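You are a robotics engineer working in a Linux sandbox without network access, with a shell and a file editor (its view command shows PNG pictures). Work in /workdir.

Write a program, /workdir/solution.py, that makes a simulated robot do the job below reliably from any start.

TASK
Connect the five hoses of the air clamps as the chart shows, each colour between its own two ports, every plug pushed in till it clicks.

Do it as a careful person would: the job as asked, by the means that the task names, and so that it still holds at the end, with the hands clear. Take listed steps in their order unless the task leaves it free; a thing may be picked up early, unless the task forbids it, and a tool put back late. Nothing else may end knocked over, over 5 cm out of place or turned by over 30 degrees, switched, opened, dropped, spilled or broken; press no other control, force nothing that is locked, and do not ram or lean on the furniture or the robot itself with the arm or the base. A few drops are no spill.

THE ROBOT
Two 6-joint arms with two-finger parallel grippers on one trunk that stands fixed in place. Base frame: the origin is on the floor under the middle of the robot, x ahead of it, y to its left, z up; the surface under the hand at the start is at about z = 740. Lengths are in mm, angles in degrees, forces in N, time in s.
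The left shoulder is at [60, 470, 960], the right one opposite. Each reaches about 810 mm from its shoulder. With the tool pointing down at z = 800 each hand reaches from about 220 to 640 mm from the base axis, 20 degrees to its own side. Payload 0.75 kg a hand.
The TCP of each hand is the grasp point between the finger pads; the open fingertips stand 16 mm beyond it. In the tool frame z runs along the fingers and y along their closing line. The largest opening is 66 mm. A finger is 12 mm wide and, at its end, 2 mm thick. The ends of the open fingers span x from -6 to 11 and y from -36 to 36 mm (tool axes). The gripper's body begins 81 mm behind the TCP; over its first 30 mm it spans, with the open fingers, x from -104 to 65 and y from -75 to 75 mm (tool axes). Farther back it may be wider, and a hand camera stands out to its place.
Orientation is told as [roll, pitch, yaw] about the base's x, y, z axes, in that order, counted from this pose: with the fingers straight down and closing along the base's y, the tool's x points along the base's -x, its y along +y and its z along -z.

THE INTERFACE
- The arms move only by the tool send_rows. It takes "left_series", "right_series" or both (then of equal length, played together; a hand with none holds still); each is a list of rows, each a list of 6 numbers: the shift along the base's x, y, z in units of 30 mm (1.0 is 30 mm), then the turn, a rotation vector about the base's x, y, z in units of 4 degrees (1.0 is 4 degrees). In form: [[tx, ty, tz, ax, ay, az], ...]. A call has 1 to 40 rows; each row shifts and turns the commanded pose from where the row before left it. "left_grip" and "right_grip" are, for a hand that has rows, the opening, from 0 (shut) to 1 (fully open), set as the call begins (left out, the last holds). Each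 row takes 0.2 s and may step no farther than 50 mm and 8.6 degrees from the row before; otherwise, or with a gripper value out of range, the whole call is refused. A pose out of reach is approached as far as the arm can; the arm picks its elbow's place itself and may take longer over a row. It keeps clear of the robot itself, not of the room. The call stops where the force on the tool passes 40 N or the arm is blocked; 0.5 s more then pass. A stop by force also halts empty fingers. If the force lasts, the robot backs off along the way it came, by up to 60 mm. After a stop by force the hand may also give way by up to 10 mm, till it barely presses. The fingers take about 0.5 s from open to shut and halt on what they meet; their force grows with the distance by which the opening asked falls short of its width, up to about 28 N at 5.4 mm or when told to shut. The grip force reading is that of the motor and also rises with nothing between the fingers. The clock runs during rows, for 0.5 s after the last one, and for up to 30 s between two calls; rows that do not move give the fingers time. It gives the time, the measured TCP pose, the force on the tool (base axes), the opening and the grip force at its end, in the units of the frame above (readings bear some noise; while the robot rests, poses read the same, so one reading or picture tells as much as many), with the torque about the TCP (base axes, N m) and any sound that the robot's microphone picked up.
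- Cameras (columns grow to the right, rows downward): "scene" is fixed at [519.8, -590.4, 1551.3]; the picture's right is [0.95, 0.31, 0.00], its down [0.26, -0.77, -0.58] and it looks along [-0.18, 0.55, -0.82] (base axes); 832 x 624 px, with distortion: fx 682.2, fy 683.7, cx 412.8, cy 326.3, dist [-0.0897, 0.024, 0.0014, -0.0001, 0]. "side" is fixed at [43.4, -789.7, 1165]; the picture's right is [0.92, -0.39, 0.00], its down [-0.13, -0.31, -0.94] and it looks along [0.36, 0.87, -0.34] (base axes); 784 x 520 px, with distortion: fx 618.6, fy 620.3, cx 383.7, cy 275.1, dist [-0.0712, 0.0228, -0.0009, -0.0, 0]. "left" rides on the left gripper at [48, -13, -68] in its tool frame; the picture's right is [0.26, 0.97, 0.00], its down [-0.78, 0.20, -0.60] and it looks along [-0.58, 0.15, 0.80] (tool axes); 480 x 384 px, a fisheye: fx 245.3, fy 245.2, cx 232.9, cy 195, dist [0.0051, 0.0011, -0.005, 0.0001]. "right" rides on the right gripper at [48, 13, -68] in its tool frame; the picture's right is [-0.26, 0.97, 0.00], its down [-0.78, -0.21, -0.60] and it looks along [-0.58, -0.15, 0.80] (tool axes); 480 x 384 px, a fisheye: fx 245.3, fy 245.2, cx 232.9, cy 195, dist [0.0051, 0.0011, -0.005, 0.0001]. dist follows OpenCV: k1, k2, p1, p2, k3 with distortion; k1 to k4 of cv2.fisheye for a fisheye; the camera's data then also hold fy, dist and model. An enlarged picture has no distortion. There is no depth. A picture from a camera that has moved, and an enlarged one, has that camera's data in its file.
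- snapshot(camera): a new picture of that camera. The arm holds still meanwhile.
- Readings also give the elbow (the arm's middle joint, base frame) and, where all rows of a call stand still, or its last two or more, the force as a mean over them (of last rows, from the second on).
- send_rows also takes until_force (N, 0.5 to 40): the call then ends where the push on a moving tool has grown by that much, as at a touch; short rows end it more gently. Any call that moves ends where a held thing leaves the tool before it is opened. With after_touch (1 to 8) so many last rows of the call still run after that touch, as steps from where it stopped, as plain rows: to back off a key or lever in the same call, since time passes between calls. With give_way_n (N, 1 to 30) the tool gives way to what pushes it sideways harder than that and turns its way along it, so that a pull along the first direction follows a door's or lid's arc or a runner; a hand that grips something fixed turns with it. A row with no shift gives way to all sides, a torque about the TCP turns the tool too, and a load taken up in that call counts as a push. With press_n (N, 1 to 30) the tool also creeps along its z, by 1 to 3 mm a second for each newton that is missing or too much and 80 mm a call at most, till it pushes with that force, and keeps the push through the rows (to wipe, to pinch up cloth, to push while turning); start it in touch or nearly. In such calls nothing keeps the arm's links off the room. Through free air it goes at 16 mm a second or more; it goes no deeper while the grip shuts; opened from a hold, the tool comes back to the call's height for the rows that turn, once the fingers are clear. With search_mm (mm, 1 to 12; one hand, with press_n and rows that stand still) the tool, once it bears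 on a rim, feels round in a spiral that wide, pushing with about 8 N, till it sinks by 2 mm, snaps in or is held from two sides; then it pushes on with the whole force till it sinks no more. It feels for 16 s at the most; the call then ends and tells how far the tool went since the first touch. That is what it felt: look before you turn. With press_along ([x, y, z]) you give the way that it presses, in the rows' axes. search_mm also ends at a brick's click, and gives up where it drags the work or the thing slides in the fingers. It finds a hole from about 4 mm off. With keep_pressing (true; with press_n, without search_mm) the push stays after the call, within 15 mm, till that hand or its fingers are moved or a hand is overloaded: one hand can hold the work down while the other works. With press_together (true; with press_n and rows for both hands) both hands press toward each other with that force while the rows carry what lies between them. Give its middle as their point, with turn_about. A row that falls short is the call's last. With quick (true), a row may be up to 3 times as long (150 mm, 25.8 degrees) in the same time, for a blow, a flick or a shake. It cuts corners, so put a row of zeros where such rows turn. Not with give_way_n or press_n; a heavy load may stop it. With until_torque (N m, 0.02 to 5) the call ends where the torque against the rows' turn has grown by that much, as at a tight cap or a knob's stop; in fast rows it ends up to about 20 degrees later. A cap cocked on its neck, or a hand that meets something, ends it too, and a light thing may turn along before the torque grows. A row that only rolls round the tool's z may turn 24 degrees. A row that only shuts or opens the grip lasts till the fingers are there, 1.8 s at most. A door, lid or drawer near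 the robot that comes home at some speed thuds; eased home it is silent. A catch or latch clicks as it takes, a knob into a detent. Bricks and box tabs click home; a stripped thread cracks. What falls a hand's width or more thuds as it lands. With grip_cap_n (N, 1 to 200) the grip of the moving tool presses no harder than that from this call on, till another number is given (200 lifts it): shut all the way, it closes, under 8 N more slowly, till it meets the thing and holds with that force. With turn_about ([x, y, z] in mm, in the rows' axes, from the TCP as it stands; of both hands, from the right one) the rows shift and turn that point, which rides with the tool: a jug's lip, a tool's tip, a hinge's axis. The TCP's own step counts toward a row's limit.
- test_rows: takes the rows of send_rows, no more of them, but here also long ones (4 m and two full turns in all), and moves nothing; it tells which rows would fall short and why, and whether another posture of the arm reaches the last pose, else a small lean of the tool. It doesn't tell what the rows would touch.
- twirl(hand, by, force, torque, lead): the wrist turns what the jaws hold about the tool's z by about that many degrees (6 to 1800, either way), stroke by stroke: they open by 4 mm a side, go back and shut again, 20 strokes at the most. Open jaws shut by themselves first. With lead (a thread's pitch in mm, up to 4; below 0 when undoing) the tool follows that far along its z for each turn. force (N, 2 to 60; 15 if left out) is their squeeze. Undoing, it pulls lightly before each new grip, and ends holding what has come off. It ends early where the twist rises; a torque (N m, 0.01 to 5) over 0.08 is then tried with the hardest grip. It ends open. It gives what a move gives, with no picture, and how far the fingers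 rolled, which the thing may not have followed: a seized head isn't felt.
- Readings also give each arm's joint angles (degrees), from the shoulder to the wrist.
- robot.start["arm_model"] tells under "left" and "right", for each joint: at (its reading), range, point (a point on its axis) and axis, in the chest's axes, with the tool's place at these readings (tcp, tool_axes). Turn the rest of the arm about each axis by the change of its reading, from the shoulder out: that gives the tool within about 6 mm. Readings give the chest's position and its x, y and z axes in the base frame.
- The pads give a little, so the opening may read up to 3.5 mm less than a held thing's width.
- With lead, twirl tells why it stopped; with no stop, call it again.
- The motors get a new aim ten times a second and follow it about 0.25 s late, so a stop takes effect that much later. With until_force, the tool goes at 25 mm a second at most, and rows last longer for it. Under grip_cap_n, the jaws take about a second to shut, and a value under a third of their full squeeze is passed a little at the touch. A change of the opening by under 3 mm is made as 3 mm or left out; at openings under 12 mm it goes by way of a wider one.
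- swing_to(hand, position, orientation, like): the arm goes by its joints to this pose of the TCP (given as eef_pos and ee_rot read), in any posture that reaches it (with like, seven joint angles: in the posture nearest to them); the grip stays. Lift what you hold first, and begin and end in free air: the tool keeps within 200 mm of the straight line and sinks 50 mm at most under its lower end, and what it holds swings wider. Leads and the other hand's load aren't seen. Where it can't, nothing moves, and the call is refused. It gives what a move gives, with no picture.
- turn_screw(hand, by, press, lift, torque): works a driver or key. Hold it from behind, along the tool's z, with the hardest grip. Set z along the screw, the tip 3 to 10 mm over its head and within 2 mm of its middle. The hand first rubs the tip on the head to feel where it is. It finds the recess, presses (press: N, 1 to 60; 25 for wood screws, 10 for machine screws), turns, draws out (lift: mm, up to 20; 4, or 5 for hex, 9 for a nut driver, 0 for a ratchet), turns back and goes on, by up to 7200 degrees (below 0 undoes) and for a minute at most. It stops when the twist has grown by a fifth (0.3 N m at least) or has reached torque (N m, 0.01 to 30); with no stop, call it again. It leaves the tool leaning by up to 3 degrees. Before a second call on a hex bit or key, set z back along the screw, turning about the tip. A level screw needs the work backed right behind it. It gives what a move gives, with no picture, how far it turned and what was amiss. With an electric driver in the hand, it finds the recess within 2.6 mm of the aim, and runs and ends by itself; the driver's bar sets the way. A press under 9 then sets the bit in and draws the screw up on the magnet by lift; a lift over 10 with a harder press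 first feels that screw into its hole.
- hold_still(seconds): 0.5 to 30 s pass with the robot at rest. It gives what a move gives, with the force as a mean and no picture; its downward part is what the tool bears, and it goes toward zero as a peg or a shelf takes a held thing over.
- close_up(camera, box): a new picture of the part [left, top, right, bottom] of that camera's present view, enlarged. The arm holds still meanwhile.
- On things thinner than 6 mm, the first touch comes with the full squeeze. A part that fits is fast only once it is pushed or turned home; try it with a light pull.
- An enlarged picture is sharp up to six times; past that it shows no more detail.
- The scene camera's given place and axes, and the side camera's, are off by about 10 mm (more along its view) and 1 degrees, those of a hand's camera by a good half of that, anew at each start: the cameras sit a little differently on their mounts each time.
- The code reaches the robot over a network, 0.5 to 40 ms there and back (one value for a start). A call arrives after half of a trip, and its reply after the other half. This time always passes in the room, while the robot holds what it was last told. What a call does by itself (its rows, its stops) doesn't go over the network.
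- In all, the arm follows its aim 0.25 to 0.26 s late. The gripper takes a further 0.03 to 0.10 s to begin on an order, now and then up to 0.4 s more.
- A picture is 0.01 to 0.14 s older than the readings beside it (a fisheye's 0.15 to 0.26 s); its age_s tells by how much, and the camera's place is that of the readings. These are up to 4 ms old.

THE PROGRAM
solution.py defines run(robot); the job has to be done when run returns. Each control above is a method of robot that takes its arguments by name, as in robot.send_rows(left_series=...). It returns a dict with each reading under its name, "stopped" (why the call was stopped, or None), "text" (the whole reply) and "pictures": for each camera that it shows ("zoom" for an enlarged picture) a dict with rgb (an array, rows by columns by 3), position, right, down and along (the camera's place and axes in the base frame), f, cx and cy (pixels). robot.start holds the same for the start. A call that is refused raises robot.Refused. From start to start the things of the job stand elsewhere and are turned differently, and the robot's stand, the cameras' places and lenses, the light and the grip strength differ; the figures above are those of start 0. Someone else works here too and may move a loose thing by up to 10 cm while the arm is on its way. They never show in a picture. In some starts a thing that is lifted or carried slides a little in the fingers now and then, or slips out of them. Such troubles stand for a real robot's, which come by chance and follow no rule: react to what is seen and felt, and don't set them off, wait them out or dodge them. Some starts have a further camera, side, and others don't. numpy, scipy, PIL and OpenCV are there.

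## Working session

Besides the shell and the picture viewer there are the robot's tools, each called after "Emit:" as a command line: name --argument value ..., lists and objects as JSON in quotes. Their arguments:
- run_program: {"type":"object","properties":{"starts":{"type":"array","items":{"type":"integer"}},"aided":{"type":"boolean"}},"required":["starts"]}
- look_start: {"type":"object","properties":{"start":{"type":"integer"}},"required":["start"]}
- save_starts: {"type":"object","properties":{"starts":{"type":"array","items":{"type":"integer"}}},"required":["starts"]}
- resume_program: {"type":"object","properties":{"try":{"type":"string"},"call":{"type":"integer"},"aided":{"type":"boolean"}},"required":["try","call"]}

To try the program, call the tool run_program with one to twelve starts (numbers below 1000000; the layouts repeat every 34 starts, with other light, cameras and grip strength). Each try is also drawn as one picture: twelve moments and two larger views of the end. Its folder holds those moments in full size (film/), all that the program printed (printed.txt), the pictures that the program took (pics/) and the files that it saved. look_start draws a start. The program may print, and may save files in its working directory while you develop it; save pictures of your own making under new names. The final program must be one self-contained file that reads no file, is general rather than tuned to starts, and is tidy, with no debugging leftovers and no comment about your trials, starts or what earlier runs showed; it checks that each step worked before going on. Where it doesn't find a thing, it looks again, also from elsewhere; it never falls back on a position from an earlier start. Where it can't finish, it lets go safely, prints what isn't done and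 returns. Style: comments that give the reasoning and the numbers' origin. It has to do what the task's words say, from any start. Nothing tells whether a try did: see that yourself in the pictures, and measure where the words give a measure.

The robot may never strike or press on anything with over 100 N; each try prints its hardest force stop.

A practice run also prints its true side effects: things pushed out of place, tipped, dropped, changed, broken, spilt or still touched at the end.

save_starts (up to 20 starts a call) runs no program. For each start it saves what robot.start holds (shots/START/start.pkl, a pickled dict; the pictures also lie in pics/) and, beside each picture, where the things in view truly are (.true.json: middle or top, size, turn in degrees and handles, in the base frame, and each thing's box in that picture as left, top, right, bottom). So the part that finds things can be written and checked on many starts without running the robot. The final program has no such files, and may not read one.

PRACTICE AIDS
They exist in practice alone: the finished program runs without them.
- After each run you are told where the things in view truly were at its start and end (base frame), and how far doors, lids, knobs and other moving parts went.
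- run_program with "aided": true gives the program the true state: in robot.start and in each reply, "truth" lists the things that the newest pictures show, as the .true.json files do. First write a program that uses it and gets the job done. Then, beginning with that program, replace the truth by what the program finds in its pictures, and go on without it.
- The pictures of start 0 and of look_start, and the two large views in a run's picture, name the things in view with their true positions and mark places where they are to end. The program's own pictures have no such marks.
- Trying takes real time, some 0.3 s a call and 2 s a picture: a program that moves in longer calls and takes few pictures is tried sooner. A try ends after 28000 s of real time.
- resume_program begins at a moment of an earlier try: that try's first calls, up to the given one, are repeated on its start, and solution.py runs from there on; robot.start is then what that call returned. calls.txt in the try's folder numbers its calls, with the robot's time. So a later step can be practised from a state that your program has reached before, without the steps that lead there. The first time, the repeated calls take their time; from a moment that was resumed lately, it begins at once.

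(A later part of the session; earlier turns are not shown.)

```bash
cd /workdir && cat src/d_arm.py src/e_calibrate.py
```

```text
# ------------------------------------------------------------------ one arm

class Arm:
    """Moves one hand by its true pose in the rail's frame.

    Three poses differ. The command is what the rows add up to. The reading trails it by the droop
    under the arm's weight and by a dead band of friction in each joint. The true pose differs from
    the reading by an offset and some sag in each joint; those are learnt from pictures of the rail."""

    # Degrees by which each joint's command exceeds its reading, per unit of Chain.leverage, and half the
    # dead band; both from reaching the same poses from either side.
    DROOP = np.array([0, -1.8, -0.6, -0.5, -0.55, 0])
    DEAD_BAND = np.array([0.27, 0.3, 0.42, 0.17, 0.17, 0.33])
    DEAD_BAND_LOADED = np.array([0, 0.65, 0, 0, 0, 0])
    # Degrees by which each joint yields to 1 N m, from loading one joint at a time with the hand held fast.
    YIELD = np.array([0.71, 0.31, 0.23, 1.2, 0.9, 2.05])
    # The learnt values, and how far they may be from their first guess.
    OFFSET, SAG, MOUNT, ORIGIN = slice(0, 6), slice(6, 12), slice(12, 18), slice(18, 21)
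    SPREAD = np.r_[1.5, 1.5, 1.5, 2.5, 2.5, 2.5, 0.01, 0.4, 0.4, 0.4, 0.4, 0.01, 8, 8, 10, 0.7, 0.7, 0.7, 40, 40, 5]

    def __init__(self, robot, hand):
        self.robot, self.hand, self.side = robot, hand, SIDE[hand]
        self.chain, self.clicks = Chain(hand, robot.start), 0
        self.read(robot.start)
        self.command = self.chain.pose(self.q + self.droop(self.q))
        self.stated_mount = self.chain.pose(self.q).inv() @ View(robot.start["pictures"][hand]).stated
        self.guess = np.zeros(21)
        self.guess[self.SAG] = 0, 0.2, 0.3, 0.1, 0.2, 0
        self.guess_information = np.diag(self.SPREAD**-2.0)
        self.forget_sightings()

    def forget_sightings(self):
        self.learnt, self.information = self.guess.copy(), self.guess_information.copy()
        self.sightings = []

    # -- readings and the model of the true pose

    def read(self, reply):
        def value(name):
            return reply[f"{self.hand}_{name}"]
        tool = Rotation.from_euler("xyz", value("ee_rot"), degrees=True).as_matrix() @ DOWN
        self.q = self.chain.joints(Pose(value("eef_pos"), tool))
        self.opening, self.force = value("opening"), np.array(value("wrist_force"))
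        self.clicks += "snap" in (reply.get("heard") or "")
        return reply

    def droop(self, q):
        return self.DROOP * self.chain.leverage(q)

    def dead_band(self, q):
        return self.DEAD_BAND + self.DEAD_BAND_LOADED * np.abs(self.chain.leverage(q))

    def tool_at(self, q, learnt):
        true = q + learnt[self.OFFSET] + learnt[self.SAG] * self.chain.leverage(q)
        return self.chain.pose(true).shifted(-learnt[self.ORIGIN])

    def camera_at(self, q, learnt):
        return self.tool_at(q, learnt) @ self.stated_mount.nudged(learnt[self.MOUNT])

    @property
    def tool(self):
        return self.tool_at(self.q, self.learnt)

    @property
    def mount(self):
        return self.stated_mount.nudged(self.learnt[self.MOUNT])

    def joints_for(self, pose):
        true = self.chain.joints(pose.shifted(self.learnt[self.ORIGIN]))
        return true - self.learnt[self.OFFSET] - self.learnt[self.SAG] * self.chain.leverage(true)

    def ease(self, pose):
        """How comfortably the arm reaches a pose: at least 1 is at ease, below 0 is impossible.
        The wrist must stay bent, since straight it loses a way to turn."""
        q = self.joints_for(pose)
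        low, high = self.chain.limits.T
        return min((598 - self.chain.stretch(pose.shifted(self.learnt[self.ORIGIN]))) / 25, (q[4] - 18) / 15,
                   (np.minimum(q - low, high - q).min() - 3) / 6, (100 - abs(q[3])) / 30)

    # -- moving

    def send(self, commands, grip=None, still=0, **options):
        rows = []
        for command in commands:
            step = command.minus(self.command)
            count = int(max(np.linalg.norm(step[:3]) / 48, np.linalg.norm(step[3:]) / 8.3)) + 1
            rows += [(step / count / [30, 30, 30, 4, 4, 4]).tolist()] * count
            self.command = command
        rows += [[0.0] * 6] * still
        if grip is not None:
            options[self.hand + "_grip"] = float(np.clip(grip / 66.1, 0, 1))
        while True:
            reply = self.read(self.robot.send_rows(**{self.hand + "_series": rows[:40]}, **options))
            rows = rows[40:]
            if reply["stopped"]:      # a stop puts the command where the hand is
                self.command = self.chain.pose(self.q)
            if reply["stopped"] or not rows:
                return reply

    def locate_command(self, way=0):
        """Sets the command by the reading, with the arm in free air. A joint that has just moved (way is
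        its direction) lies at the end of its dead band, any other (way 0) somewhere within it."""
        middle, band = self.q + self.droop(self.q), self.dead_band(self.q)
        lead = np.clip(self.chain.joints(self.command) - middle, -band, band)
        self.command = self.chain.pose(middle + np.where(way, way * band, lead))

    def line_to(self, start, goal, step):
        """Joint readings along a straight line of the TCP, slow at both ends. The tool turns as the joints
        would take it, which chooses the way round that the wrist can go."""
        first, last = self.joints_for(start), self.joints_for(goal)
        length = max(np.linalg.norm(goal.p - start.p) / step, np.abs(last - first).max() / min(0.25 * step, 8))
        count = int(np.ceil(1.35 * length + 0.3))
        shares = np.arange(1, count + 1) / count
        shares = 0.3 * shares + 0.7 * (3 * shares**2 - 2 * shares**3)
        return [self.joints_for(Pose(start.p + s * (goal.p - start.p), self.tool_at(first + s * (last - first), self.learnt).R))
                for s in shares]

    def move(self, *goals, step=35, grip=None, still=1, **options):
        """Through the goals, at up to `step` mm a row. Each joint is led by its droop and its dead band."""
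        path, start = [], self.tool
        for goal in goals:
            path += self.line_to(start, goal, step)
            start = goal
        lead = self.chain.joints(self.command) - self.q - self.droop(self.q)
        anchor, way, commands = self.q.copy(), np.zeros(6), []
        for q in path:
            moved = np.abs(q - anchor) > 0.06        # the encoders' step is 0.09 degrees
            way = np.where(moved, np.sign(q - anchor), way)
            anchor = np.where(moved, q, anchor)
            commands.append(self.chain.pose(q + self.droop(q) + np.where(way, way * self.dead_band(q), lead)))
        before = self.q
        reply = self.send(commands, grip, still, **options)
        self.locate_command(0 if reply["stopped"] else way * (np.abs(self.q - before) > 0.15))
        return reply

    def settle(self, goal, point=(0, 0, 0), within=0.7, tries=4):
        """Corrects until a point of the tool is that near to where the goal puts it."""
        for _ in range(tries):
            if np.linalg.norm(self.tool(point) - goal(point)) < within:
                break
            self.move(goal)

    def press(self, goal, point, force, way, rows=3):
        """Aims at the goal while a point of the tool exerts a force (N). The waist yields some 3 mm to each
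        newton and the elbow a tenth of that, so a command that simply lay farther ahead would push askew;
        each joint is led instead by what its own share of the load bends it, and by its friction along `way`."""
        q = self.joints_for(goal)
        _, slope = jacobian(lambda angles: self.tool_at(angles, self.learnt)(point), q)
        torque = np.degrees(slope.T @ force) / 1000
        sliding = np.tanh((self.joints_for(goal.shifted(way)) - q) / 0.01)
        first = self.chain.joints(self.command)
        last = q + self.droop(q) + sliding * self.dead_band(q) + self.YIELD * torque
        return self.send([self.chain.pose(first + (last - first) * (k + 1) / rows) for k in range(rows)])

    def grip(self, opening, still=3, **options):
        return self.send([], opening, still, **options)

    # -- seeing

    def look(self, box=None):
        """A picture of the hand's camera, whole or a part enlarged; its pose is the camera's in the rail's frame."""
        if box is None:
            view = View(self.robot.snapshot(camera=self.hand)["pictures"][self.hand])
        else:
            view = View(self.robot.close_up(camera=self.hand, box=[int(v) for v in box])["pictures"]["zoom"])
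        view.q, view.pose = self.q, self.camera_at(self.q, self.learnt)
        return view

    def past_fingers(self, view):
        return view.without([self.mount.inv()(solid) for solid in finger_solids(self.opening)])

    def learn_mount(self, view):
        """The camera may sit 20 mm from its stated place; the open fingers show where it is."""
        edges = finger_outline(self.opening)
        shifts = lattice(np.arange(-16, 16.1), np.arange(-16, 16.1), np.arange(-30, 30.1, 2))
        scores = placement_scores(view, edges, self.stated_mount.inv(), shifts, view.f[0] / 100, 0.5)
        fit = fit_edges(view, lambda x: edges, lambda x: self.stated_mount.nudged(x).inv(),
                        np.r_[-self.stated_mount.R @ shifts[scores.argmax()], 0, 0, 0],
                        np.zeros(6), np.diag(self.SPREAD[self.MOUNT]**-2.0), (5, 3, 2, 1.5))
        if fit.met.mean() < 0.7:
            return False
        # The errors along one edge are much alike, so its points count for far less than their number.
        self.guess[self.MOUNT] = self.learnt[self.MOUNT] = fit.x
        self.guess_information[self.MOUNT, self.MOUNT] += fit.information / 10
        self.information = self.guess_information.copy()
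        return True

    def sight_rail(self, view):
        """Finds the rail's edges near where they are expected and learns from them. True if found."""
        expected = self.camera_at(view.q, self.learnt)
        edges = RAIL[view.sees(expected.inv()(RAIL.points))]
        distance = np.linalg.norm(edges.points - expected.p, axis=1)
        edges = edges[distance < np.where(edges.tag == "ring", 0.8, 1.6) * view.f[0]]
        labels = edges[edges.tag == "label"]
        if len(labels) < 10:
            return False
        _, slope = jacobian(lambda v: self.camera_at(view.q, v).minus(expected), self.learnt)
        doubt = slope @ np.linalg.solve(self.information, slope.T) + np.diag([1, 1, 1, 0.04, 0.04, 0.04])

        # Coarse search: shifts across and along the line of sight, and turns about it, to three times the doubt.
        middle = labels.points.mean(0)
        sight, depth = unit(middle - expected.p), np.linalg.norm(middle - expected.p)
        level = unit(np.cross(sight, [0, 0, 1]))
        axes = np.array([level, np.cross(sight, level), sight])
        moves = axes @ np.c_[np.eye(3), np.radians(np.cross(np.eye(3), middle - expected.p)).T]
        reach = np.minimum(3 * np.sqrt(np.diag(moves @ doubt @ moves.T)), [20, 20, 36])
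        steps = np.array([1.5, 1.5, 6]) * depth / view.f[0]
        shifts = lattice(*(s * np.arange(-np.ceil(r / s), np.ceil(r / s) + 1) for r, s in zip(reach, steps))) @ axes
        turns = round(3 * np.sqrt(sight @ doubt[3:, 3:] @ sight) / 1.5)
        near = edges[np.abs(edges.points[:, 1] - middle[1]) < 130][::2]
        best = -1, None
        for angle in 1.5 * np.arange(-turns, turns + 1):
            camera = expected.nudged(np.r_[0, 0, 0, angle * sight])
            scores = placement_scores(view, near, camera.inv(), -shifts @ camera.R, 1.5)
            if scores.max() > best[0]:
                best = scores.max(), np.r_[shifts[scores.argmax()], angle * sight]

        fit = fit_edges(view, lambda x: edges, lambda x: expected.nudged(x).inv(), best[1], np.zeros(6),
                        np.linalg.inv(doubt), (4, 3, 2, 1.5, 1.5))
        if fit.met[edges.tag != "foot"].sum() < 18 or fit.met[edges.tag == "label"].mean() < 0.6:
            return False
        self.sightings.append((view.q, expected.nudged(fit.x), fit.information / 6))
        self.relearn()
        view.pose = self.camera_at(view.q, self.learnt)
        return True

    def relearn(self):
        """Least squares over the sightings. The model is good to about 0.8 mm and 0.2 degrees across the
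        table; the newest sighting is trusted more than that, since the hand is to work right there."""
        roots = []
        for k, (_, _, information) in enumerate(self.sightings):
            slack = np.array([0.8, 0.8, 0.8, 0.2, 0.2, 0.2]) * (0.15 if k == len(self.sightings) - 1 else 1)
            values, vectors = np.linalg.eigh(np.linalg.inv(np.linalg.inv(information + 1e-6 * np.eye(6)) + np.diag(slack**2)))
            roots.append(np.sqrt(np.maximum(values, 0))[:, None] * vectors.T)

        def misses(learnt):
            return np.array([root @ self.camera_at(q, learnt).minus(camera)
                             for (q, camera, _), root in zip(self.sightings, roots)])

        for _ in range(3):
            miss, slope = jacobian(misses, self.learnt)
            weight = 1 / (1 + (miss**2).sum(1) / 25)      # a sighting that fits nothing else counts little
            self.information = self.guess_information + np.einsum("n,nik,nil->kl", weight, slope, slope)
            self.learnt = self.learnt - np.linalg.solve(self.information, np.einsum("n,nik,ni->k", weight, slope, miss)
                                                        + self.guess_information @ (self.learnt - self.guess))


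# -------------------------------------------------------------- calibration

class Trouble(Exception):
    """A step that did not work."""


def tool_axes(yaw=0, pitch=0, roll=0):
    """Fingers down and pitched forward, rolled about the forward direction, which is then turned by yaw."""
    return rot_z(yaw) @ rot_x(roll) @ rot_y(-pitch) @ DOWN


def viewpoint(arm, target, distance, axes, angle=14):
    """The tool's pose that shows the target `angle` degrees off the fingers' direction; up to about
    25 degrees the fingers hide nothing."""
    camera = np.array(target, float) - distance * axes @ rot_y(-angle)[:, 2]
    return Pose(camera - axes @ arm.mount.p, axes)


def park(arm):
    """High, in front of its own shoulder, where it is out of the other arm's way."""
    place = np.array([300, arm.side * 500, 1020]) - arm.learnt[arm.ORIGIN]
    arm.move(Pose(place, DOWN), step=45, still=0)


def study_rail(arm):
    """Learns from one more picture of the rail. Until its edges have been found once, the blue
    valve block gives its rough place. False if not even that is known."""
    view = arm.past_fingers(arm.look())
    if not arm.sightings:
        origin = find_valve_block(view, view.pose.shifted(arm.learnt[arm.ORIGIN]))
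        if origin is None:
            return False
        arm.guess[arm.ORIGIN] = arm.learnt[arm.ORIGIN] = origin
    arm.sight_rail(view)
    return True


def calibrate(arm):
    """Learns where the camera sits, where the rail is, and how the arm's true pose differs from its readings."""
    s, fingers_found = arm.side, False
    # Places in the base's frame, well above everything on the table, from which to look ahead for the rail.
    for x, y, z, tilt in ((320, 90, 950, 38), (280, 30, 990, 38), (340, 0, 960, 42), (360, 160, 960, 42), (250, 120, 930, 34)):
        arm.forget_sightings()
        arm.move(Pose(np.array([x, s * y, z]) - arm.learnt[arm.ORIGIN], tool_axes(0, tilt)), grip=66.1)
        fingers_found = fingers_found or arm.learn_mount(arm.look((70, 30, 410, 330)))
        if not (fingers_found and study_rail(arm)):
            continue
        # Close views along this arm's half of the rail, with the wrist turned differently in each.
        for along, distance, yaw, pitch, roll in ((40, 200, -25, 32, 0), (110, 190, 30, 30, 0), (200, 180, -40, 28, 0),
                                                  (290, 180, 35, 26, 0), (300, 230, -20, 20, 15), (140, 170, 10, 24, -15)):
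            pose = viewpoint(arm, (FACE, s * along, 10), distance, tool_axes(s * yaw, pitch, s * roll), 20)
            if arm.ease(pose) > 0:
                arm.move(pose)
                study_rail(arm)
                if not arm.sightings:
                    break
        if len(arm.sightings) >= 4:
            return
    raise Trouble(f"the {arm.hand} hand's camera did not find the rail")


def read_chart(arms):
    """The connections, from left to right, read by the first of several views that shows them clearly."""
    for distance, yaw in ((340, 25), (300, 35), (380, 20)):
        for arm, other in (arms, arms[::-1]):
            park(other)
            arm.move(viewpoint(arm, CHART((160, arm.side * 40, 0)), distance, tool_axes(-arm.side * yaw, 50), 12), grip=66.1)
            ends = connections_in(arm.past_fingers(arm.look()))
            if ends:
                return dict(sorted(ends.items(), key=lambda item: -item[1][0]))
    raise Trouble("the chart could not be read")
```

```bash
cd /workdir && cat src/f_plug.py src/g_room.py src/h_table.py
```

```text
# ----------------------------------------------------------------- the plug
# A plug's frame: the origin is the middle of the hexagonal body's front, x runs toward the steel nipple.
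# Sizes measured in close-ups: nipple 14 mm, body 32 mm and 15 across flats, boot 10 mm, hose 6 mm thick.

NIPPLE, BODY, BOOT, HEX_RADIUS, HOSE_RADIUS, HOSE_LENGTH = 14.0, 32.0, 10.0, 8.66, 3.0, 420.0
HOME = 3.5                # a plug that is home measures up to 2.5 mm short; outside the latch it stands 4 mm short
LYING = TABLE + 7.5       # height of the axis of a plug on the table
# The mix of log r, g and b that is higher on each hose than on the green table or the dark fingers.
MIX = {"red": (1, -1, 0), "blue": (-1, 0, 1), "white": (0.5, 0, 0.5), "yellow": (0.7, 0.3, -1), "green": (-0.5, 1, -0.5)}


def hexagon(x, radius=HEX_RADIUS):
    angle = np.radians(np.arange(7) * 60)
    return np.stack([np.full(7, x), radius * np.cos(angle), radius * np.sin(angle)], 1)


def plug_solid():
    return np.r_[hexagon(0), hexagon(-BODY), hexagon(NIPPLE, 3), hexagon(-BODY - BOOT, 4)]


def plug_outline(eye, colour):
    """The edges of a plug that are seen from `eye`: its outline, and the creases between its faces."""
    front, rear = hexagon(-0.6), hexagon(0.6 - BODY)      # the body's ends are chamfered
    normals = unit((front[:-1] + front[1:]) * [0, 1, 1])
    facing = normals @ eye > 7.5
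    axis, parts = np.array([1.0, 0, 0]), []

    def add(a, b, inward, one_seen, other_seen, count):
        if one_seen != other_seen:
            parts.append(Edges.line(a, b, inward, MIX[colour], count, "outline"))
        elif one_seen:
            parts.append(Edges.line(a, b, inward, (0, 0, 0), count, "crease"))

    for k in range(6):
        radial = front[k] * [0, 1, 1]
        inward = -radial if facing[k - 1] != facing[k] else np.cross(radial, axis)
        add(rear[k], front[k], unit(inward), facing[k - 1], facing[k], 10)
        for corners, way in ((front, 1), (rear, -1)):
            end_seen = way * (eye[0] - corners[0, 0]) > 0
            add(corners[k], corners[k + 1], -normals[k] if end_seen else -way * axis, facing[k], end_seen, 4)
    toward = unit(eye * [0, 1, 1])
    for way in (1, -1):
        rim = way * np.cross(axis, toward)
        parts.append(Edges.line(4.9 * rim - (BODY + 2) * axis, 3.95 * rim - (BODY + BOOT - 1) * axis, -rim,
                                MIX[colour], 5, "outline"))
    return Edges.join(parts)


def gap_in_port(view, colour, port):
    """How far short of home the plug in a port stands, judged by the outline of its rear, where no brass
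    is behind it. Infinite if the port is empty: that scores 0.1 at the most, and a plug at least 0.4."""
    gaps, best = np.arange(-3, NIPPLE, 0.5), (0.2, np.inf)
    for roll in range(0, 60, 6):
        plug = Pose([0, port, 0], rot_x(roll))
        edges = plug_outline(plug.inv()(view.pose.p), colour)
        scores = placement_scores(view, edges[(edges.tag == "outline") & (edges.points[:, 0] < -6)],
                                  view.pose.inv() @ plug, np.outer(-gaps, view.pose.R[0]), 1, 0.35)
        if scores.max() > best[0]:
            best = scores.max(), gaps[scores.argmax()]
    return best[1]


# -------------------------------------------------------- keeping clear of things

def around_port(y, front, back, half):
    return (front, y - half, -half), (back, y + half, half)


# Lowest and highest corner of each fixed thing, from pictures of the rail, rounded outward.
FIXTURES = np.array([around_port(y, 0, FACE, 10) for y in PORTS.values()] + [
    ((15, -450, TABLE), (90, 500, -25)),      # plywood
    ((FACE, -450, TABLE), (90, 500, 31)),     # clamps, regulator, valve block and end stops
    ((30, -90, TABLE), (66, 90, 48)),         # the valve's buttons, with 8 mm to spare
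    ((15, 158, TABLE), (80, 212, 88)),        # the regulator's knob and gauge
    ((88, -260, TABLE), (400, 260, 55))], float)     # the chart's riser
STAND = 176.0      # the base's x of the front of the robot's own stand, as test_rows finds it


def obstacles(filled):
    """The fixtures, and in these ports a plug and the start of its hose."""
    return np.array([*FIXTURES, *(around_port(port, -BODY - BOOT, 0, 9) for port in filled),
                     *(around_port(port, -75, -BODY - BOOT, 4) for port in filled)])


def hand_points(opening, camera):
    """Points all over the hand, in the tool's frame: fingers, their carriages, the slide, the box
    that juts out opposite the camera, the camera's bracket, and the camera."""
    return np.concatenate(
        [finger_corners(opening, side, back) for side in (1, -1) for back in (0, 7, 14, 22, 30, 38, 46, 54, 62)]
        + [lattice([-24, 0, 24], side * (opening / 2 + np.array([8, 25, 42])), [-46, -64]) for side in (1, -1)]
        + [lattice([-30, 0, 30], np.linspace(-75, 75, 7), [-81]), lattice([-104, -80, -55], [-28, 0, 28], [-83]),
           lattice([-104], [-28, 28], [-125]), lattice([65], [-20, 20], [-83, -111]),
           camera + lattice([-10, 12], [-11, 11], [-12, 6])])


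def clearance(points, boxes=FIXTURES):
    """The least distance from the points to the boxes and the chart; below 0 is inside."""
    beyond = np.maximum(boxes[:, 0] - points[:, None], points[:, None] - boxes[:, 1])
    distance = np.linalg.norm(np.maximum(beyond, 0), axis=-1) + np.minimum(beyond.max(-1), 0)
    x, _, height = CHART.inv()(points).T
    chart = np.maximum(height, -x)
    return min(distance.min(), chart.min())


# ------------------------------------------------------ what lies on the table

# The free part of the table, from pictures: its front edge, the rail, the woodwork on the right, its left end.
NEAR_EDGE, FAR_EDGE, RIGHT_END, LEFT_END = -250.0, 12.0, -545.0, 528.0


def on_table(points, margin=0):
    x, y = points[..., 0], points[..., 1]
    return (x > NEAR_EDGE + margin) & (x < FAR_EDGE - margin) & (y > RIGHT_END + margin) & (y < LEFT_END - margin)


def ramp(value, low, high):
    return np.clip((value - low) / (high - low), 0, 1)


def colour_shares(logs, level):
    """How much each pixel looks like each hose, 0 to 1. `logs` is its log r, g, b less the table's, which
    takes out the exposure and the colour cast, and `level` is how much of that is shadow. Measured on the
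    plugs as (r - g, b - g): red (0.6 to 1.2, 0.1), blue (-0.2, 0.5 to 0.7), white (0.2, 0.25),
    yellow (0.2 to 0.4, -0.9 to 0), green (-0.35 to -0.13, -0.2 to 0); the last three are brighter by 0.3 or more."""
    r, g, b = np.moveaxis(logs - level[..., None], -1, 0)
    u, v = r - g, b - g
    return {"red": ramp(np.minimum(u, u + v), 0.25, 0.5),
            "blue": ramp(v - u, 0.2, 0.5),
            "white": ramp(b, 0.15, 0.45) * ramp(u, 0, 0.08) * ramp(v, 0.02, 0.1) * ramp(g, 0.05, 0.25) * ramp(v - u, 0.35, 0.2),
            "yellow": ramp(u - v, 0.1, 0.25) * ramp(r, 0.15, 0.4) * ramp(u + 2 * v, 0.55, 0.3),
            "green": ramp(-u, 0.04, 0.15) * ramp(v, 0.15, 0.03) * ramp(g - u, 0.05, 0.3)}


def bearing(vector):
    return np.degrees(np.arctan2(vector[..., 1], vector[..., 0]))


def heading(pose):
    return bearing(pose.R[:, 0])


def direction(angle):
    return np.stack([np.cos(np.radians(angle)), np.sin(np.radians(angle))], -1)


def lying(place, angle, height=LYING):
    return Pose([place[0], place[1], height], rot_z(angle))


# A plug from above, as patches (along, across, weight): the two sides of its body and its hose have its
# colour; what is beside the body, beside the hose and before the nipple has not.
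PLUG_PATCHES = ((np.arange(-29, -2, 2.6), (-6.5, -4.5, 4.5, 6.5), 1.0), (np.arange(-60, -35, 4), (-1, 1), 0.25),
                (np.arange(-29, -2, 5), (-13, -10.5, 10.5, 13), -0.5), ((-47, -42, -38), (-9, -7.5, 7.5, 9), -0.3),
                ((3.5, 6, 9), (-7, -5, 5, 7), -0.3), ((19, 23, 27), (-1.5, 1.5), -0.25))
PLUG_SPOTS = np.concatenate([lattice(along, across) for along, across, _ in PLUG_PATCHES])
PLUG_WEIGHTS = np.concatenate([np.full(len(along) * len(across), weight / len(along) / len(across))
                               for along, across, weight in PLUG_PATCHES])


class Map:
    """The table from above, 1 mm to the pixel, pieced together from views. Things at `height` are in their true places."""

    def __init__(self, views, low=(NEAR_EDGE - 15, RIGHT_END - 10), high=(FAR_EDGE + 8, LEFT_END + 15), height=LYING):
        self.low, self.height = np.round(low), height
        xs, ys = (np.arange(a, b) for a, b in zip(self.low, high))
        points = np.stack(np.broadcast_arrays(xs[None], ys[:, None], height), -1)
        self.logs, nearest = np.zeros(points.shape, np.float32), np.full(points.shape[:2], np.inf)
        over_table = np.zeros(points.shape[:2], bool)
        for view in views:
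            local = view.pose.inv()(points)
            seen = view.sees(local)
            logs = np.log(sample(view.smooth, view.project(local)))
            table = on_table(view.pose.p + (points - view.pose.p) * (TABLE - view.pose.p[2]) / (height - view.pose.p[2]), 2)
            if (seen & table).sum() > 500:
                distance = np.where(seen, np.linalg.norm(local, axis=-1), np.inf)
                better = distance < nearest
                self.logs[better] = (logs - np.median(logs[seen & table], 0))[better]
                nearest[better], over_table[better] = distance[better], table[better]
        self.seen = np.isfinite(nearest)
        # A median over 60 mm follows the arms' shadows and passes over hoses and plugs.
        coarse = np.clip(128 + 100 * (self.logs[..., 1] * over_table)[::3, ::3], 0, 255).astype(np.uint8)
        level = (cv2.resize(cv2.medianBlur(coarse, 21), self.seen.shape[::-1]) - 128.0) / 100
        # Floor, plywood and brass look like the yellow or the white hose, so those count over the table only.
        self.known = {colour: over_table if colour in ("white", "yellow") else self.seen for colour in MIX}
        self.shares = {colour: (share * self.known[colour]).astype(np.float32)
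                       for colour, share in colour_shares(self.logs, level).items()}

    def at(self, image, places):
        return sample(np.pad(image, 1), places[..., :2] - self.low + 1)

    def others(self, colour):
        """Where hoses and plugs of other colours lie; the thin glints on the nipples are left out."""
        share = np.max([share for name, share in self.shares.items() if name != colour], 0) * (1 - self.shares[colour])
        return cv2.morphologyEx(share, cv2.MORPH_OPEN, np.ones((3, 3), np.uint8))

    def room(self, colour):
        """The distance to the nearest hose or plug of another colour."""
        return cv2.distanceTransform((self.others(colour) < 0.4).astype(np.uint8), cv2.DIST_L2, 3)

    def belief(self, colour):
        """The colour's share, with a little credit where something else hides the table."""
        return np.maximum(self.shares[colour], 0.35 * np.maximum(self.others(colour), ~self.known[colour])).astype(np.float32)

    def plugs(self, colour):
        """The plugs of a colour as (score, pose), best first. A whole one scores 1 to 1.25, bare hose under 0.5."""
        belief = np.pad(cv2.GaussianBlur(self.belief(colour), (0, 0), 0.8), 1)
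        bulk = cv2.GaussianBlur(self.shares[colour], (0, 0), 6)
        found = []

        def best_of(middle, angle, reach, step, turns):
            tried = lattice(*[np.arange(-reach, reach + step / 2, step)] * 2, turns) + [*middle, angle]
            along = direction(tried[:, 2])[:, None]
            spots = (tried[:, None, :2] + (PLUG_SPOTS[:, :1] + BODY / 2) * along
                     + PLUG_SPOTS[:, 1:] * along[..., ::-1] * [-1, 1])
            scores = sample(belief, spots + 1) @ PLUG_WEIGHTS
            top = tried[scores > scores.max() - 0.01]
            return scores.max(), top[:, :2].mean(0), top[0, 2] + wrap(top[:, 2] - top[0, 2]).mean()

        for _ in range(8):
            row, column = np.unravel_index(bulk.argmax(), bulk.shape)
            if bulk[row, column] < 0.45:
                break
            cv2.circle(bulk, (int(column), int(row)), 20, 0, -1)
            _, middle, angle = best_of((column, row), 0, 10, 2, np.arange(0, 360, 12))
            score, middle, angle = best_of(middle, angle, 3, 0.5, np.arange(-12, 12.1, 2))
            found.append((score, lying(self.low + middle + BODY / 2 * direction(angle), angle, self.height)))
        found.sort(key=lambda plug: -plug[0])
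        return [(score, pose) for k, (score, pose) in enumerate(found) if score > 0.68
                and all(np.linalg.norm(pose([-16, 0, 0]) - other([-16, 0, 0])) > 25 for _, other in found[:k])]

    def trace(self, colour, plug, slack=0):
        """Follows a hose from its plug, whose place may be `slack` mm off sideways: points every 7 mm
        along the smoothest way over the hose's colour."""
        belief = np.pad(cv2.GaussianBlur(self.belief(colour), (0, 0), 2), 1)
        paths = plug([[-BODY - 8, y, 0] for y in np.arange(-slack, slack + 1, 2)])[:, None, :2]
        angles, scores = np.full(len(paths), heading(plug) + 180), np.zeros(len(paths))
        bends = np.array([-18, -11, -5, -2, 0, 2, 5, 11, 18])
        for _ in range(round(HOSE_LENGTH / 7)):
            parent = np.repeat(np.arange(len(paths)), len(bends))
            angles = (angles[:, None] + bends).ravel()
            places = paths[parent, -1] + 7 * direction(angles)
            scores = (scores[:, None] - (bends / 30) ** 2).ravel() + sample(belief, places - self.low + 1)
            order = np.argsort(-scores)
            cells = np.c_[places / 2.5, angles / 6][order].round().astype(int) @ [1_000_000, 1000, 1]
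            keep = order[np.sort(np.unique(cells, return_index=True)[1])[:600]]
            paths = np.concatenate([paths[parent[keep]], places[keep, None]], 1)
            angles, scores = angles[keep], scores[keep]
        return paths[0]


class Hose:
    """What a map shows of one hose. End 0 goes to the left one of its ports, end 1 to the right one.
    `plugs` are the ends' poses where they lie loose and in sight; `line` runs from the middle of plug 0
    to that of plug 1 in steps of 7 mm."""

    def __init__(self, table, colour, ports, filled):
        self.colour, self.connected = colour, [port in filled for port in ports]
        fixed = [port for port in ports if port in filled]
        # A connected plug is 33 mm over the map's plane, which shifts it by up to 30 mm in the map.
        found = [(score, plug) for score, plug in table.plugs(colour)
                 if not any(abs(plug.p[1] - port) < 35 and plug.p[0] > -35 and abs(heading(plug)) < 40 for port in fixed)]
        if not fixed and not found:
            raise Trouble(f"the {colour} hose was not found")
        first = lying((0, fixed[0]), 0) if fixed else found.pop(0)[1]
        path = table.trace(colour, first, 24 if fixed else 0)
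        beyond = 7 * np.arange(1, 5)[:, None]
        self.line = np.r_[path[0] + beyond[::-1] * first.R[:2, 0], path, path[-1] + beyond * unit(path[-1] - path[-3])]
        # Hose that is doubled at a seam of the map can score 0.85, so a doubtful plug has to lie at the hose's end.
        score, second = max(((score + 0.2 * (np.linalg.norm(plug.p[:2] - self.line[-1]) < 60), plug) for score, plug in found),
                            key=lambda pair: pair[0], default=(0, None))
        self.plugs = [None if fixed else first, second if score > 0.95 else None]
        far = self.line[-1] if self.plugs[1] is None else second.p
        if self.connected[1] or (not fixed and first.p[1] < far[1]):
            self.plugs, self.line = self.plugs[::-1], self.line[::-1]
```

```bash
cd /workdir && cat src/i_handle.py src/j_hands.py
```

```text
# -------------------------------------------------------- planning the grips

FORWARD, UP = np.array([1.0, 0, 0]), np.array([0, 0, 1.0])
TIP = np.array([NIPPLE, 0, 0])       # of the plug
PINCH = np.array([3.5, 0, 10.5])     # the tool's point that comes on the plug's axis: mid-pad, 5.5 mm from the tip
STRADDLE = 24.0                      # opening over a plug: 3 mm to spare on each side of its corners
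HOSE_STRADDLE = 16.0
DRAG_PITCH = 15.0                    # of a dragging hand: its camera then sees what is under the fingers


def tool_on(spot, pitch, lean, opening):
    """The tool's pose that pinches something lying along x at the origin of `spot`, as deep as the table allows."""
    axes = spot.R @ tool_axes(0, pitch, lean)
    tool = Pose(spot.p - axes @ PINCH, axes)
    lowest = tool(np.r_[finger_corners(opening, 1, 0), finger_corners(opening, -1, 0)])[:, 2].min()
    return tool.shifted(axes[:, 2] * min(0, (lowest - TABLE) / -axes[2, 2]))


def tool_for(held, tip, yaw=0, roll=0):
    """The tool's pose that puts the tip of the held plug there, level and headed `yaw`, the hand rolled about it."""
    axis = held.R[:, 0]
    across = unit(np.array([0, 1.0, 0]) - axis[1] * axis)
    axes = rot_z(yaw) @ rot_x(roll) @ np.array([axis, across, np.cross(axis, across)])
    return Pose(np.asarray(tip) - axes @ held(TIP), axes)


def strain(arm, tool, opening, boxes, gap=3):
    """How awkward a pose is, from 0 up; infinite if it is out of reach or nearer than `gap` to a box."""
    ease = arm.ease(tool)
    if ease <= 0:
        return np.inf
    points = hand_points(opening, arm.mount.p)
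    room = min(clearance(tool(points), boxes), arm.chain.pose(arm.joints_for(tool))(points)[:, 0].min() - STAND)
    return np.inf if room < gap else 3 * max(0, 1 - ease) ** 2 + max(0, 1 - (room - gap) / 6) ** 2


def followable(arm, route):
    """Whether the arm can go through these poses without its wrist unwinding on the way."""
    joints = np.array([arm.joints_for(pose) for pose in route])
    return np.abs(np.diff(joints, axis=0)).max() < 80 and min(arm.ease(pose) for pose in route) > -0.4


def best_roll(arm, held, port, boxes):
    """The cost of the roll about the held plug that suits a port best, and that roll."""
    return min((strain(arm, tool_for(held, (NIPPLE, port, 0), 0, roll), STRADDLE, boxes, 1) + (roll / 40) ** 2
                + 100 * (arm.ease(tool_for(held, (-50, port, 30), 0, roll)) < 0), roll)
               for roll in arm.side * np.array([10, 0, -10, -20, -30]))


def leverage_cost(arm, port):
    """The farther a port is to the side of the shoulder, the less hard the arm can push there."""
    return ((port + arm.learnt[arm.ORIGIN][1] - arm.chain.shoulder[1]) / 350) ** 2


def route_to_port(held, start, end, port, roll):
    """Tool poses from `start` to 50 mm before a port, in stages of up to 80 mm, high enough to pass over
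    connected hoses. A left end turns clockwise toward the rail and a right end the other way, as the
    finished loop runs; the opposite way round would wind a curl into the hose."""
    outward = -90 if end else 90
    yaw = outward + wrap(heading(start @ held) - outward)
    first = start(held(TIP))
    lean = turn_vector(rot_z(-yaw) @ start.R @ tool_for(held, first).R.T)[0]
    first = np.array([min(first[0], -40), first[1], 15, yaw, lean])
    last = np.array([-50, port, 30, 0, roll])
    count = int(max(np.linalg.norm((last - first)[:3]) / 80, abs(yaw) / 45)) + 1
    return [start] + [tool_for(held, stage[:3], *stage[3:]) for stage in np.linspace(first, last, count + 1)]


def route_over_table(start, spot, goal, roll, height):
    """Tool poses that carry what is pinched at `spot` to `goal`, that high over the table, in stages of
    up to 80 mm. On the way the hand rolls about it by `roll`."""
    first = np.r_[spot.p[:2], heading(spot), 0]
    last = np.r_[goal.p[:2], heading(spot) + wrap(heading(goal) - heading(spot)), roll]
    count = int(np.linalg.norm((last - first)[:2]) / 80) + 1
    stages = [(stage, height) for stage in np.linspace(first, last, count + 1)] + [(last, 2)]
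    return [start] + [lying(stage, stage[2], spot.p[2] + up) @ Pose(R=rot_x(stage[3])) @ spot.inv() @ start for stage, up in stages]


class Plan:
    """A way to take hold of something: by which arm, where, and how the hand is pitched and leans."""

    def __init__(self, cost, arm=None, spot=None, pitch=0, lean=0, by_plug=True, goal=None, roll=0):
        self.cost, self.arm, self.spot, self.pitch, self.lean, self.by_plug = cost, arm, spot, pitch, lean, by_plug
        self.goal, self.roll = goal, roll      # of a drag: where it ends, and how the lean changes until then


def plan_connection(arms, plug, end, port, boxes):
    """The best grip that serves both where the plug lies and at its port. A pitch of 20 degrees keeps the
    port in the camera's sight; more reaches farther."""
    best, spot = Plan(50), plug @ Pose([-18, 0, 0])
    for arm in arms:
        for pitch, lean in lattice([20, 30, 10, 40], [0, -15, 15]):
            tool = tool_on(spot, pitch, lean, STRADDLE)
            cost = leverage_cost(arm, port) + ((pitch - 20) / 15) ** 2 + (lean / 12) ** 2 + strain(arm, tool, STRADDLE, boxes)
            if cost < best.cost:
                held = tool.inv() @ plug
                at_port, roll = best_roll(arm, held, port, boxes)
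                if cost + at_port < best.cost and followable(arm, route_to_port(held, tool, end, port, roll)):
                    best = Plan(cost + at_port, arm, spot, pitch, lean)
    return best if best.arm else None


def lying_cost(table, room, places):
    """How bad these places are for a plug: by the rail, at the table's edge, or with no room for the fingers."""
    x = places[:, 0]
    return 20 * ramp(x, -85, -25) ** 2 + 10 * ramp(x, -180, -260) + 3 * ramp(table.at(room, places), 40, 10)


def clear_shift(arm, table, colour, tool, boxes):
    """The short shift of the tool that lays a plug down best."""
    shifts = lattice(np.arange(-60, 61, 10), np.arange(-40, 41, 10), [0])
    costs = lying_cost(table, table.room(colour), tool.p + shifts) + np.linalg.norm(shifts, axis=1) / 100
    return next((shift for shift in shifts[np.argsort(costs)]
                 if on_table(tool.p + shift, 30) and np.isfinite(strain(arm, tool.shifted(shift), STRADDLE, boxes))), np.zeros(3))


def foresee_drag(line, k, goals):
    """Where a hose comes to lie when its point k is carried to each of the goals: the hand's heading, the plug at
    the line's start, and whether the move is of use. Held close to that plug, the hose just carries it along.
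    Held farther off, it slides like a rope: the last 150 mm swing round, and the rest follows in its own track."""
    moves, angle = goals - line[k], bearing(line[min(k + 1, len(line) - 1)] - line[k - 1])
    if k <= 11:
        return np.full(len(goals), angle), line[0] + moves, np.linalg.norm(moves, axis=1) > 35
    join = max(k - 22, 0)
    pull = goals - line[join]
    drawn = np.linalg.norm(pull, axis=1) - np.linalg.norm(line[k] - line[join])
    plug = (np.stack([np.interp(drawn / 7, np.arange(join + 1), line[:join + 1, i]) for i in (0, 1)], 1)
            + np.maximum(drawn - 7 * join, 0)[:, None] * unit(pull + 1e-6))
    return bearing(pull), plug, (drawn > 35) & (np.abs(wrap(bearing(pull) - angle)) < 70)


def best_lean(arm, spot, opening, boxes):
    """The cost of the lean that suits a dragging hand best at a spot, and that lean. Beyond 25 degrees
    the upper finger passes over a hose."""
    return min((strain(arm, tool_on(spot, DRAG_PITCH, lean, opening), opening, boxes) + (lean / 14) ** 2, lean)
               for lean in (0, -15, 15, -25, 25))


def rate_drags(table, room, line, k, goals, anchored):
    """For each goal of the hose's point k: the hand's heading, the plug's place, and a cost that keeps
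    things off the rail, the table's edge and each other."""
    here, rest = line[k], 7 * (len(line) - 1 - k)
    angle, plug, possible = foresee_drag(line, k, goals)
    possible &= on_table(plug, 10)
    cost = (lying_cost(table, room, plug) + 3 * ramp(table.at(room, here), 20, 6) + 3 * ramp(table.at(room, goals), 40, 10)
            + 1.5 * ramp(goals[:, 0], -110, -60) + 1.5 * ramp(goals[:, 0], -170, -220)
            + (np.linalg.norm(goals - here, axis=1) / 400) ** 2)
    if rest:      # what lies beyond the hand sticks out ahead of it, and is pushed together or pulled
        span, new_span = np.linalg.norm(here - line[-1]), np.linalg.norm(goals - line[-1], axis=1)
        cost += (1 + k / 30 + np.maximum(span - new_span, 0) / 50
                 + 6 * ramp(goals[:, 0] + min(rest, 130) * direction(angle)[:, 0], -200, -260))
        if anchored:
            possible &= new_span < max(span, rest - 60)
        else:      # at worst the far plug is shoved straight on; it must not leave the table or hit the woodwork
            onward = unit(line[-1] - line[-4])
            shoved = line[-1] + np.maximum((goals - here) @ onward, 0)[:, None] * onward
            possible &= (shoved[:, 1] < LEFT_END - 10) & (shoved[:, 1] > min(RIGHT_END + 30, line[-1, 1] - 5))
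            cost += 6 * ramp(shoved[:, 0], -200, -260)
    return angle, plug, np.where(possible, cost, np.inf)


def plan_drag(arms, table, hose, end, boxes, place_cost, grip_cost):
    """The best way to draw one end's plug to a clear place, by the other plug or by the hose itself.
    The two costs tell how bad a y is for that plug, and how bad a spot is to grip."""
    line, anchored = hose.line[::-1] if end else hose.line, hose.connected[1 - end]
    last, room = len(line) - 1, table.room(hose.colour)
    goals = lattice(np.arange(-210, -59, 15.0), np.arange(RIGHT_END + 38, LEFT_END - 38, 12.0))
    grips = [(k, lying(line[k], bearing(line[k + 1] - line[k - 1]), TABLE + HOSE_RADIUS), HOSE_STRADDLE, (0, 180))
             for k in range(7, last - (20 if anchored else 7), 2)      # a connected hose is in the air for 110 mm
             if table.at(table.shares[hose.colour], line[k - 1:k + 2]).min() > 0.5 and on_table(line[k], 4)]
    if hose.plugs[1 - end] is not None:
        grips.append((last, hose.plugs[1 - end] @ Pose([-18, 0, 0]), STRADDLE, (0,)))
    options = []
    for k, spot, opening, turns in grips:
        angle, plug, cost = rate_drags(table, room, np.r_[line[:k], [spot.p[:2]], line[k + 1:]], k, goals, anchored)
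        cost += place_cost(plug[:, 1]) + grip_cost(spot) + (wrap(angle - heading(spot)) / 50) ** 2
        for arm, turn in itertools.product(arms, turns):
            start = spot @ Pose(R=rot_z(turn))
            take, lean = best_lean(arm, start, opening, boxes)
            options += [(Plan(cost[i] + take, arm, start, DRAG_PITCH, lean, k == last, lying(goals[i], angle[i] + turn, spot.p[2])),
                         opening) for i in np.argsort(cost)[:12]]
    best = Plan(np.inf)
    for plan, opening in sorted(options, key=lambda option: option[0].cost)[:300]:
        if plan.cost >= best.cost:
            break
        lay, lean = best_lean(plan.arm, plan.goal, opening, boxes)
        plan.cost, plan.roll = plan.cost + lay, lean - plan.lean
        tool = tool_on(plan.spot, plan.pitch, plan.lean, opening)
        if plan.cost < best.cost and followable(plan.arm, route_over_table(tool, plan.spot, plan.goal, plan.roll, 40)):
            best = plan
    return best if best.arm else None


# ------------------------------------------------------- taking and plugging in

def hover(arm, colour, tool, opening):
    """Goes over the tool's pose and gives a close map of what lies there."""
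    arm.move(tool.shifted(150 * UP), tool.shifted(70 * UP), grip=opening)
    return Map([arm.past_fingers(arm.look())], tool.p[:2] - 90, tool.p[:2] + 90)


def close_on(arm, tool, force):
    """Corrects its place while still 6 mm up, where no hose can be under the fingertips, then sinks and shuts."""
    arm.move(tool.shifted(25 * UP))
    arm.move(tool.shifted(6 * UP), step=8)
    arm.settle(tool.shifted(6 * UP), tries=2)
    arm.move(tool, step=4)
    say("   at", arm.tool.minus(tool))
    arm.grip(0, 6, grip_cap_n=force)
    say("   opening", arm.opening)


def holds_plug(arm):
    """A plug's body reads 14 mm across its flats and 16 across its corners."""
    return 12.5 < arm.opening < 17.5


def holds_hose(arm):
    return 2 < arm.opening < 8


def let_go(arm):
    """Opens a little and draws the fingers out upward."""
    arm.grip(STRADDLE)
    arm.locate_command()
    tool = arm.tool
    arm.move(tool.shifted(-25 * tool.R[:, 2]), tool.shifted(-40 * tool.R[:, 2] + [-15, 0, 70]), step=20, still=0)


def take_plug(plan, colour, boxes):
    """Grips the plug where a close look shows it, on a part that nothing lies across. Gives its pose in the hand."""
    arm = plan.arm
    near = hover(arm, colour, tool_on(plan.spot, plan.pitch, plan.lean, STRADDLE), STRADDLE)
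    # Seen from behind, as here, a plug appears 2.5 mm too far forward.
    plug = next((plug @ Pose([-2.5, 0, 0]) for _, plug in near.plugs(colour)
                 if np.linalg.norm(plug([-20, 0, 0]) - plan.spot.p) < 20 and plug.R[:, 0] @ plan.spot.R[:, 0] > 0.9), None)
    if plug is None:
        raise Trouble(f"the {colour} plug is not where it was seen")
    others = near.others(colour)
    cover, along = min((near.at(others, plug(lattice(along + np.arange(-8, 8.1, 2), np.arange(-12, 12.1, 2), [0]))).mean()
                        + abs(along + 18) / 200, along) for along in (-18, -22, -14, -26, -10))
    say("   hover", (plan.spot.inv() @ plug).p, "cover %.2f" % cover, along)
    tool = tool_on(plug @ Pose([along, 0, 0]), plan.pitch, plan.lean, 2 * HEX_RADIUS)
    if cover > 0.3 or not np.isfinite(strain(arm, tool, STRADDLE, boxes, 1)):
        raise Trouble(f"there is no room for the fingers at the {colour} plug")
    close_on(arm, tool, 200)
    if not holds_plug(arm):
        raise Trouble(f"the fingers missed the {colour} plug")
    held = arm.tool.inv() @ plug
    # Closing has centred the plug and squared it to the pads.
    return Pose(held.p * [1, 0, 1], nearest_rotation(held.R * [[1, 0, 1], [0, 1, 0], [1, 0, 1]]))


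def take_hose(plan, colour):
    """Pinches the hose where a close look shows it; 14 N hold it without crushing it."""
    arm = plan.arm
    near = hover(arm, colour, tool_on(plan.spot, plan.pitch, plan.lean, HOSE_STRADDLE), HOSE_STRADDLE)
    across = np.arange(-14, 14.1, 0.5)
    share = cv2.GaussianBlur(near.shares[colour], (0, 0), 2)
    profile = near.at(share, plan.spot(lattice([-6, 0, 6], across, [0]))).reshape(3, -1).mean(0)
    say("   hover hose", across[profile.argmax()], "%.2f" % profile.max())
    if profile.max() < 0.4:
        raise Trouble(f"the {colour} hose is not where it was seen")
    spot = plan.spot @ Pose([0, across[profile.argmax()], 0])
    close_on(arm, tool_on(spot, plan.pitch, plan.lean, 2 * HOSE_RADIUS).shifted(-UP), 14)
    if not holds_hose(arm):
        raise Trouble(f"the fingers missed the {colour} hose")


def carry(arm, route, holds):
    """Follows a route stage by stage. Where the hose catches, the soft arm falls behind long before the pull
    does harm; then it goes back the way it came."""
    for k, stage in enumerate(route[1:]):
        stopped = arm.move(stage, step=28, still=0)["stopped"]
        lag = np.linalg.norm(arm.tool.p - stage.p)
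        say("   stage lag %.1f" % lag, arm.force, arm.opening, stopped)
        if not holds(arm):
            raise Trouble("the hose slipped from the fingers")
        if stopped or lag > 14:
            arm.move(*route[k::-1], step=20)
            raise Trouble("the hose caught on something")


def fit_held(arm, view, colour, expected):
    """The plug's pose in the tool's frame, sought near the expected one; None if it is not there.
    The pads fix it sideways, but it can slide and pivot between them."""
    camera, pivot = arm.mount.inv(), Pose([expected.inv()(PINCH)[0], 0, 0])

    def pose(x):
        return expected @ pivot @ Pose(x[:3], rot_z(x[5]) @ rot_y(x[4]) @ rot_x(x[3])) @ pivot.inv()

    def edges(x):
        outline = plug_outline(pose(x).inv()(arm.mount.p), colour)
        points = pose(x)(outline.points)
        sight = points + np.linspace(0, 0.7, 30)[:, None, None] * (arm.mount.p - points)
        back = TIP_Z - sight[..., 2]
        in_finger = ((back > 0) & (sight[..., 0] > TIP_FRONT - 0.36 * back - 0.7) & (sight[..., 0] < TIP_BACK + 0.2 * back + 0.7)
                     & (np.abs(sight[..., 1]) > arm.opening / 2 + 0.1 * back - 0.5))
        return outline[~in_finger.any(0)]

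    shifts = lattice(np.arange(-10, 10.1), [0], np.arange(-6, 6.1, 0.5))
    best = -1, None
    for roll, pitch in lattice(np.arange(-30, 30, 6), np.arange(-16, 17, 4)):
        x = np.array([0, 0, 0, roll, pitch, 0.0])
        scores = placement_scores(view, edges(x), camera @ pose(x), shifts @ (camera @ expected).R.T, 2)
        if scores.max() > best[0]:
            best = scores.max(), np.r_[shifts[scores.argmax()], x[3:]]
    fit = fit_edges(view, edges, lambda x: camera @ pose(x), best[1], np.r_[0, 0, 0, best[1][3], 0, 0],
                    np.diag(np.array([5, 0.5, 3, 20, 8, 1.5])**-2.0), (5, 3, 2, 2))
    say("   held", "%.2f" % best[0], fit.x, "%.2f" % fit.met.mean(), arm.opening)
    # A true fit meets half of the edges or more. The farther from the expected pose, the more proof is asked.
    return pose(fit.x * [1, 1, 1, 0, 1, 1]) if fit.met.mean() > 0.35 + 0.02 * np.linalg.norm(fit.x[:3]) else None


def take_aim(arm, colour, held):
    """With the plug before its port, sees just where the rail is and how the plug sits in the hand (None if askew)."""
    view = arm.look((130, 100, 350, 300))
    held = fit_held(arm, view, colour, held)
    if held is not None:
        hidden = [arm.mount.inv()(held(plug_solid()))]
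        if not arm.sight_rail(arm.past_fingers(view).without(hidden)):
            arm.sight_rail(arm.past_fingers(arm.look()).without(hidden))
            say("   sight False", "False")
    return held


def push_home(arm, held, mouth, roll):
    """Pushes the plug into the mouth, ever harder, until it clicks. True if the tip is in the port.
    In the port the tip is 8 mm deep at 8 N; on the rim it reads 3 mm at the most, and if it reads
    deeper than the nipple is long, it has gone past the barrel or slid in the fingers."""
    tip, clicks, too_deep = held(TIP), arm.clicks, NIPPLE + 4

    def aim(depth):
        return tool_for(held, mouth + depth * FORWARD, 0, roll)

    force, depth = 0, arm.tool(tip)[0]
    while force <= 24 and depth < too_deep and arm.clicks == clicks and holds_plug(arm):
        reply = arm.press(aim(min(depth + 4, NIPPLE)), tip, force * FORWARD, FORWARD)
        gain, depth = arm.tool(tip)[0] - depth, arm.tool(tip)[0]
        say("   push", force, arm.tool(tip) - mouth, brief(reply, arm.hand))
        if reply["stopped"] or gain < 1.5 and force >= 8 and depth < 5.5:
            break
        if gain < 1.5:
            force += 4 if force < 16 else 2
    if 5.5 < depth < too_deep and arm.clicks == clicks and holds_plug(arm):
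        # Friction counts toward the arm's force limit, which may stop a slow push short; a brisk one gets farther.
        arm.press(aim(NIPPLE), tip, 30 * FORWARD, FORWARD, 2)
        say("   shove", arm.tool(tip) - mouth, brief(arm.robot.last, arm.hand))
    arm.press(arm.tool, tip, 0 * FORWARD, 0 * FORWARD, 4)
    arm.locate_command()
    say("   RESULT", arm.hand, mouth, "force", force, "clicked", arm.clicks > clicks)
    return arm.clicks > clicks or 5.5 < depth < too_deep


def plug_in(arm, colour, held, port, roll, boxes):
    """Tries the port's middle twice, then a little to each side. False if the plug is still in the hand and outside.
    One that is in but has not clicked is wedged there, and is not pulled back."""
    for aside, up in ((0, 0), (0, 0), (0, 1.5), (0, -1.5), (1.5, 0), (-1.5, 0)):
        arm.move(tool_for(held, (-22, port, 0), 0, roll), step=10)
        if not holds_plug(arm):
            return True
        held = take_aim(arm, colour, held)
        if held is None:
            return False
        cost, roll = best_roll(arm, held, port, boxes)
        if not np.isfinite(cost):      # the plug has slid so far that the fingers would meet the rail
            return False
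        mouth = np.array([0, port + aside, up])
        for depth in (-13, -7, -3):
            arm.move(tool_for(held, mouth + depth * FORWARD, 0, roll), step=5)
        say("   near", arm.tool(held(TIP)) - mouth)
        if push_home(arm, held, mouth, roll):
            return True
    return False
```

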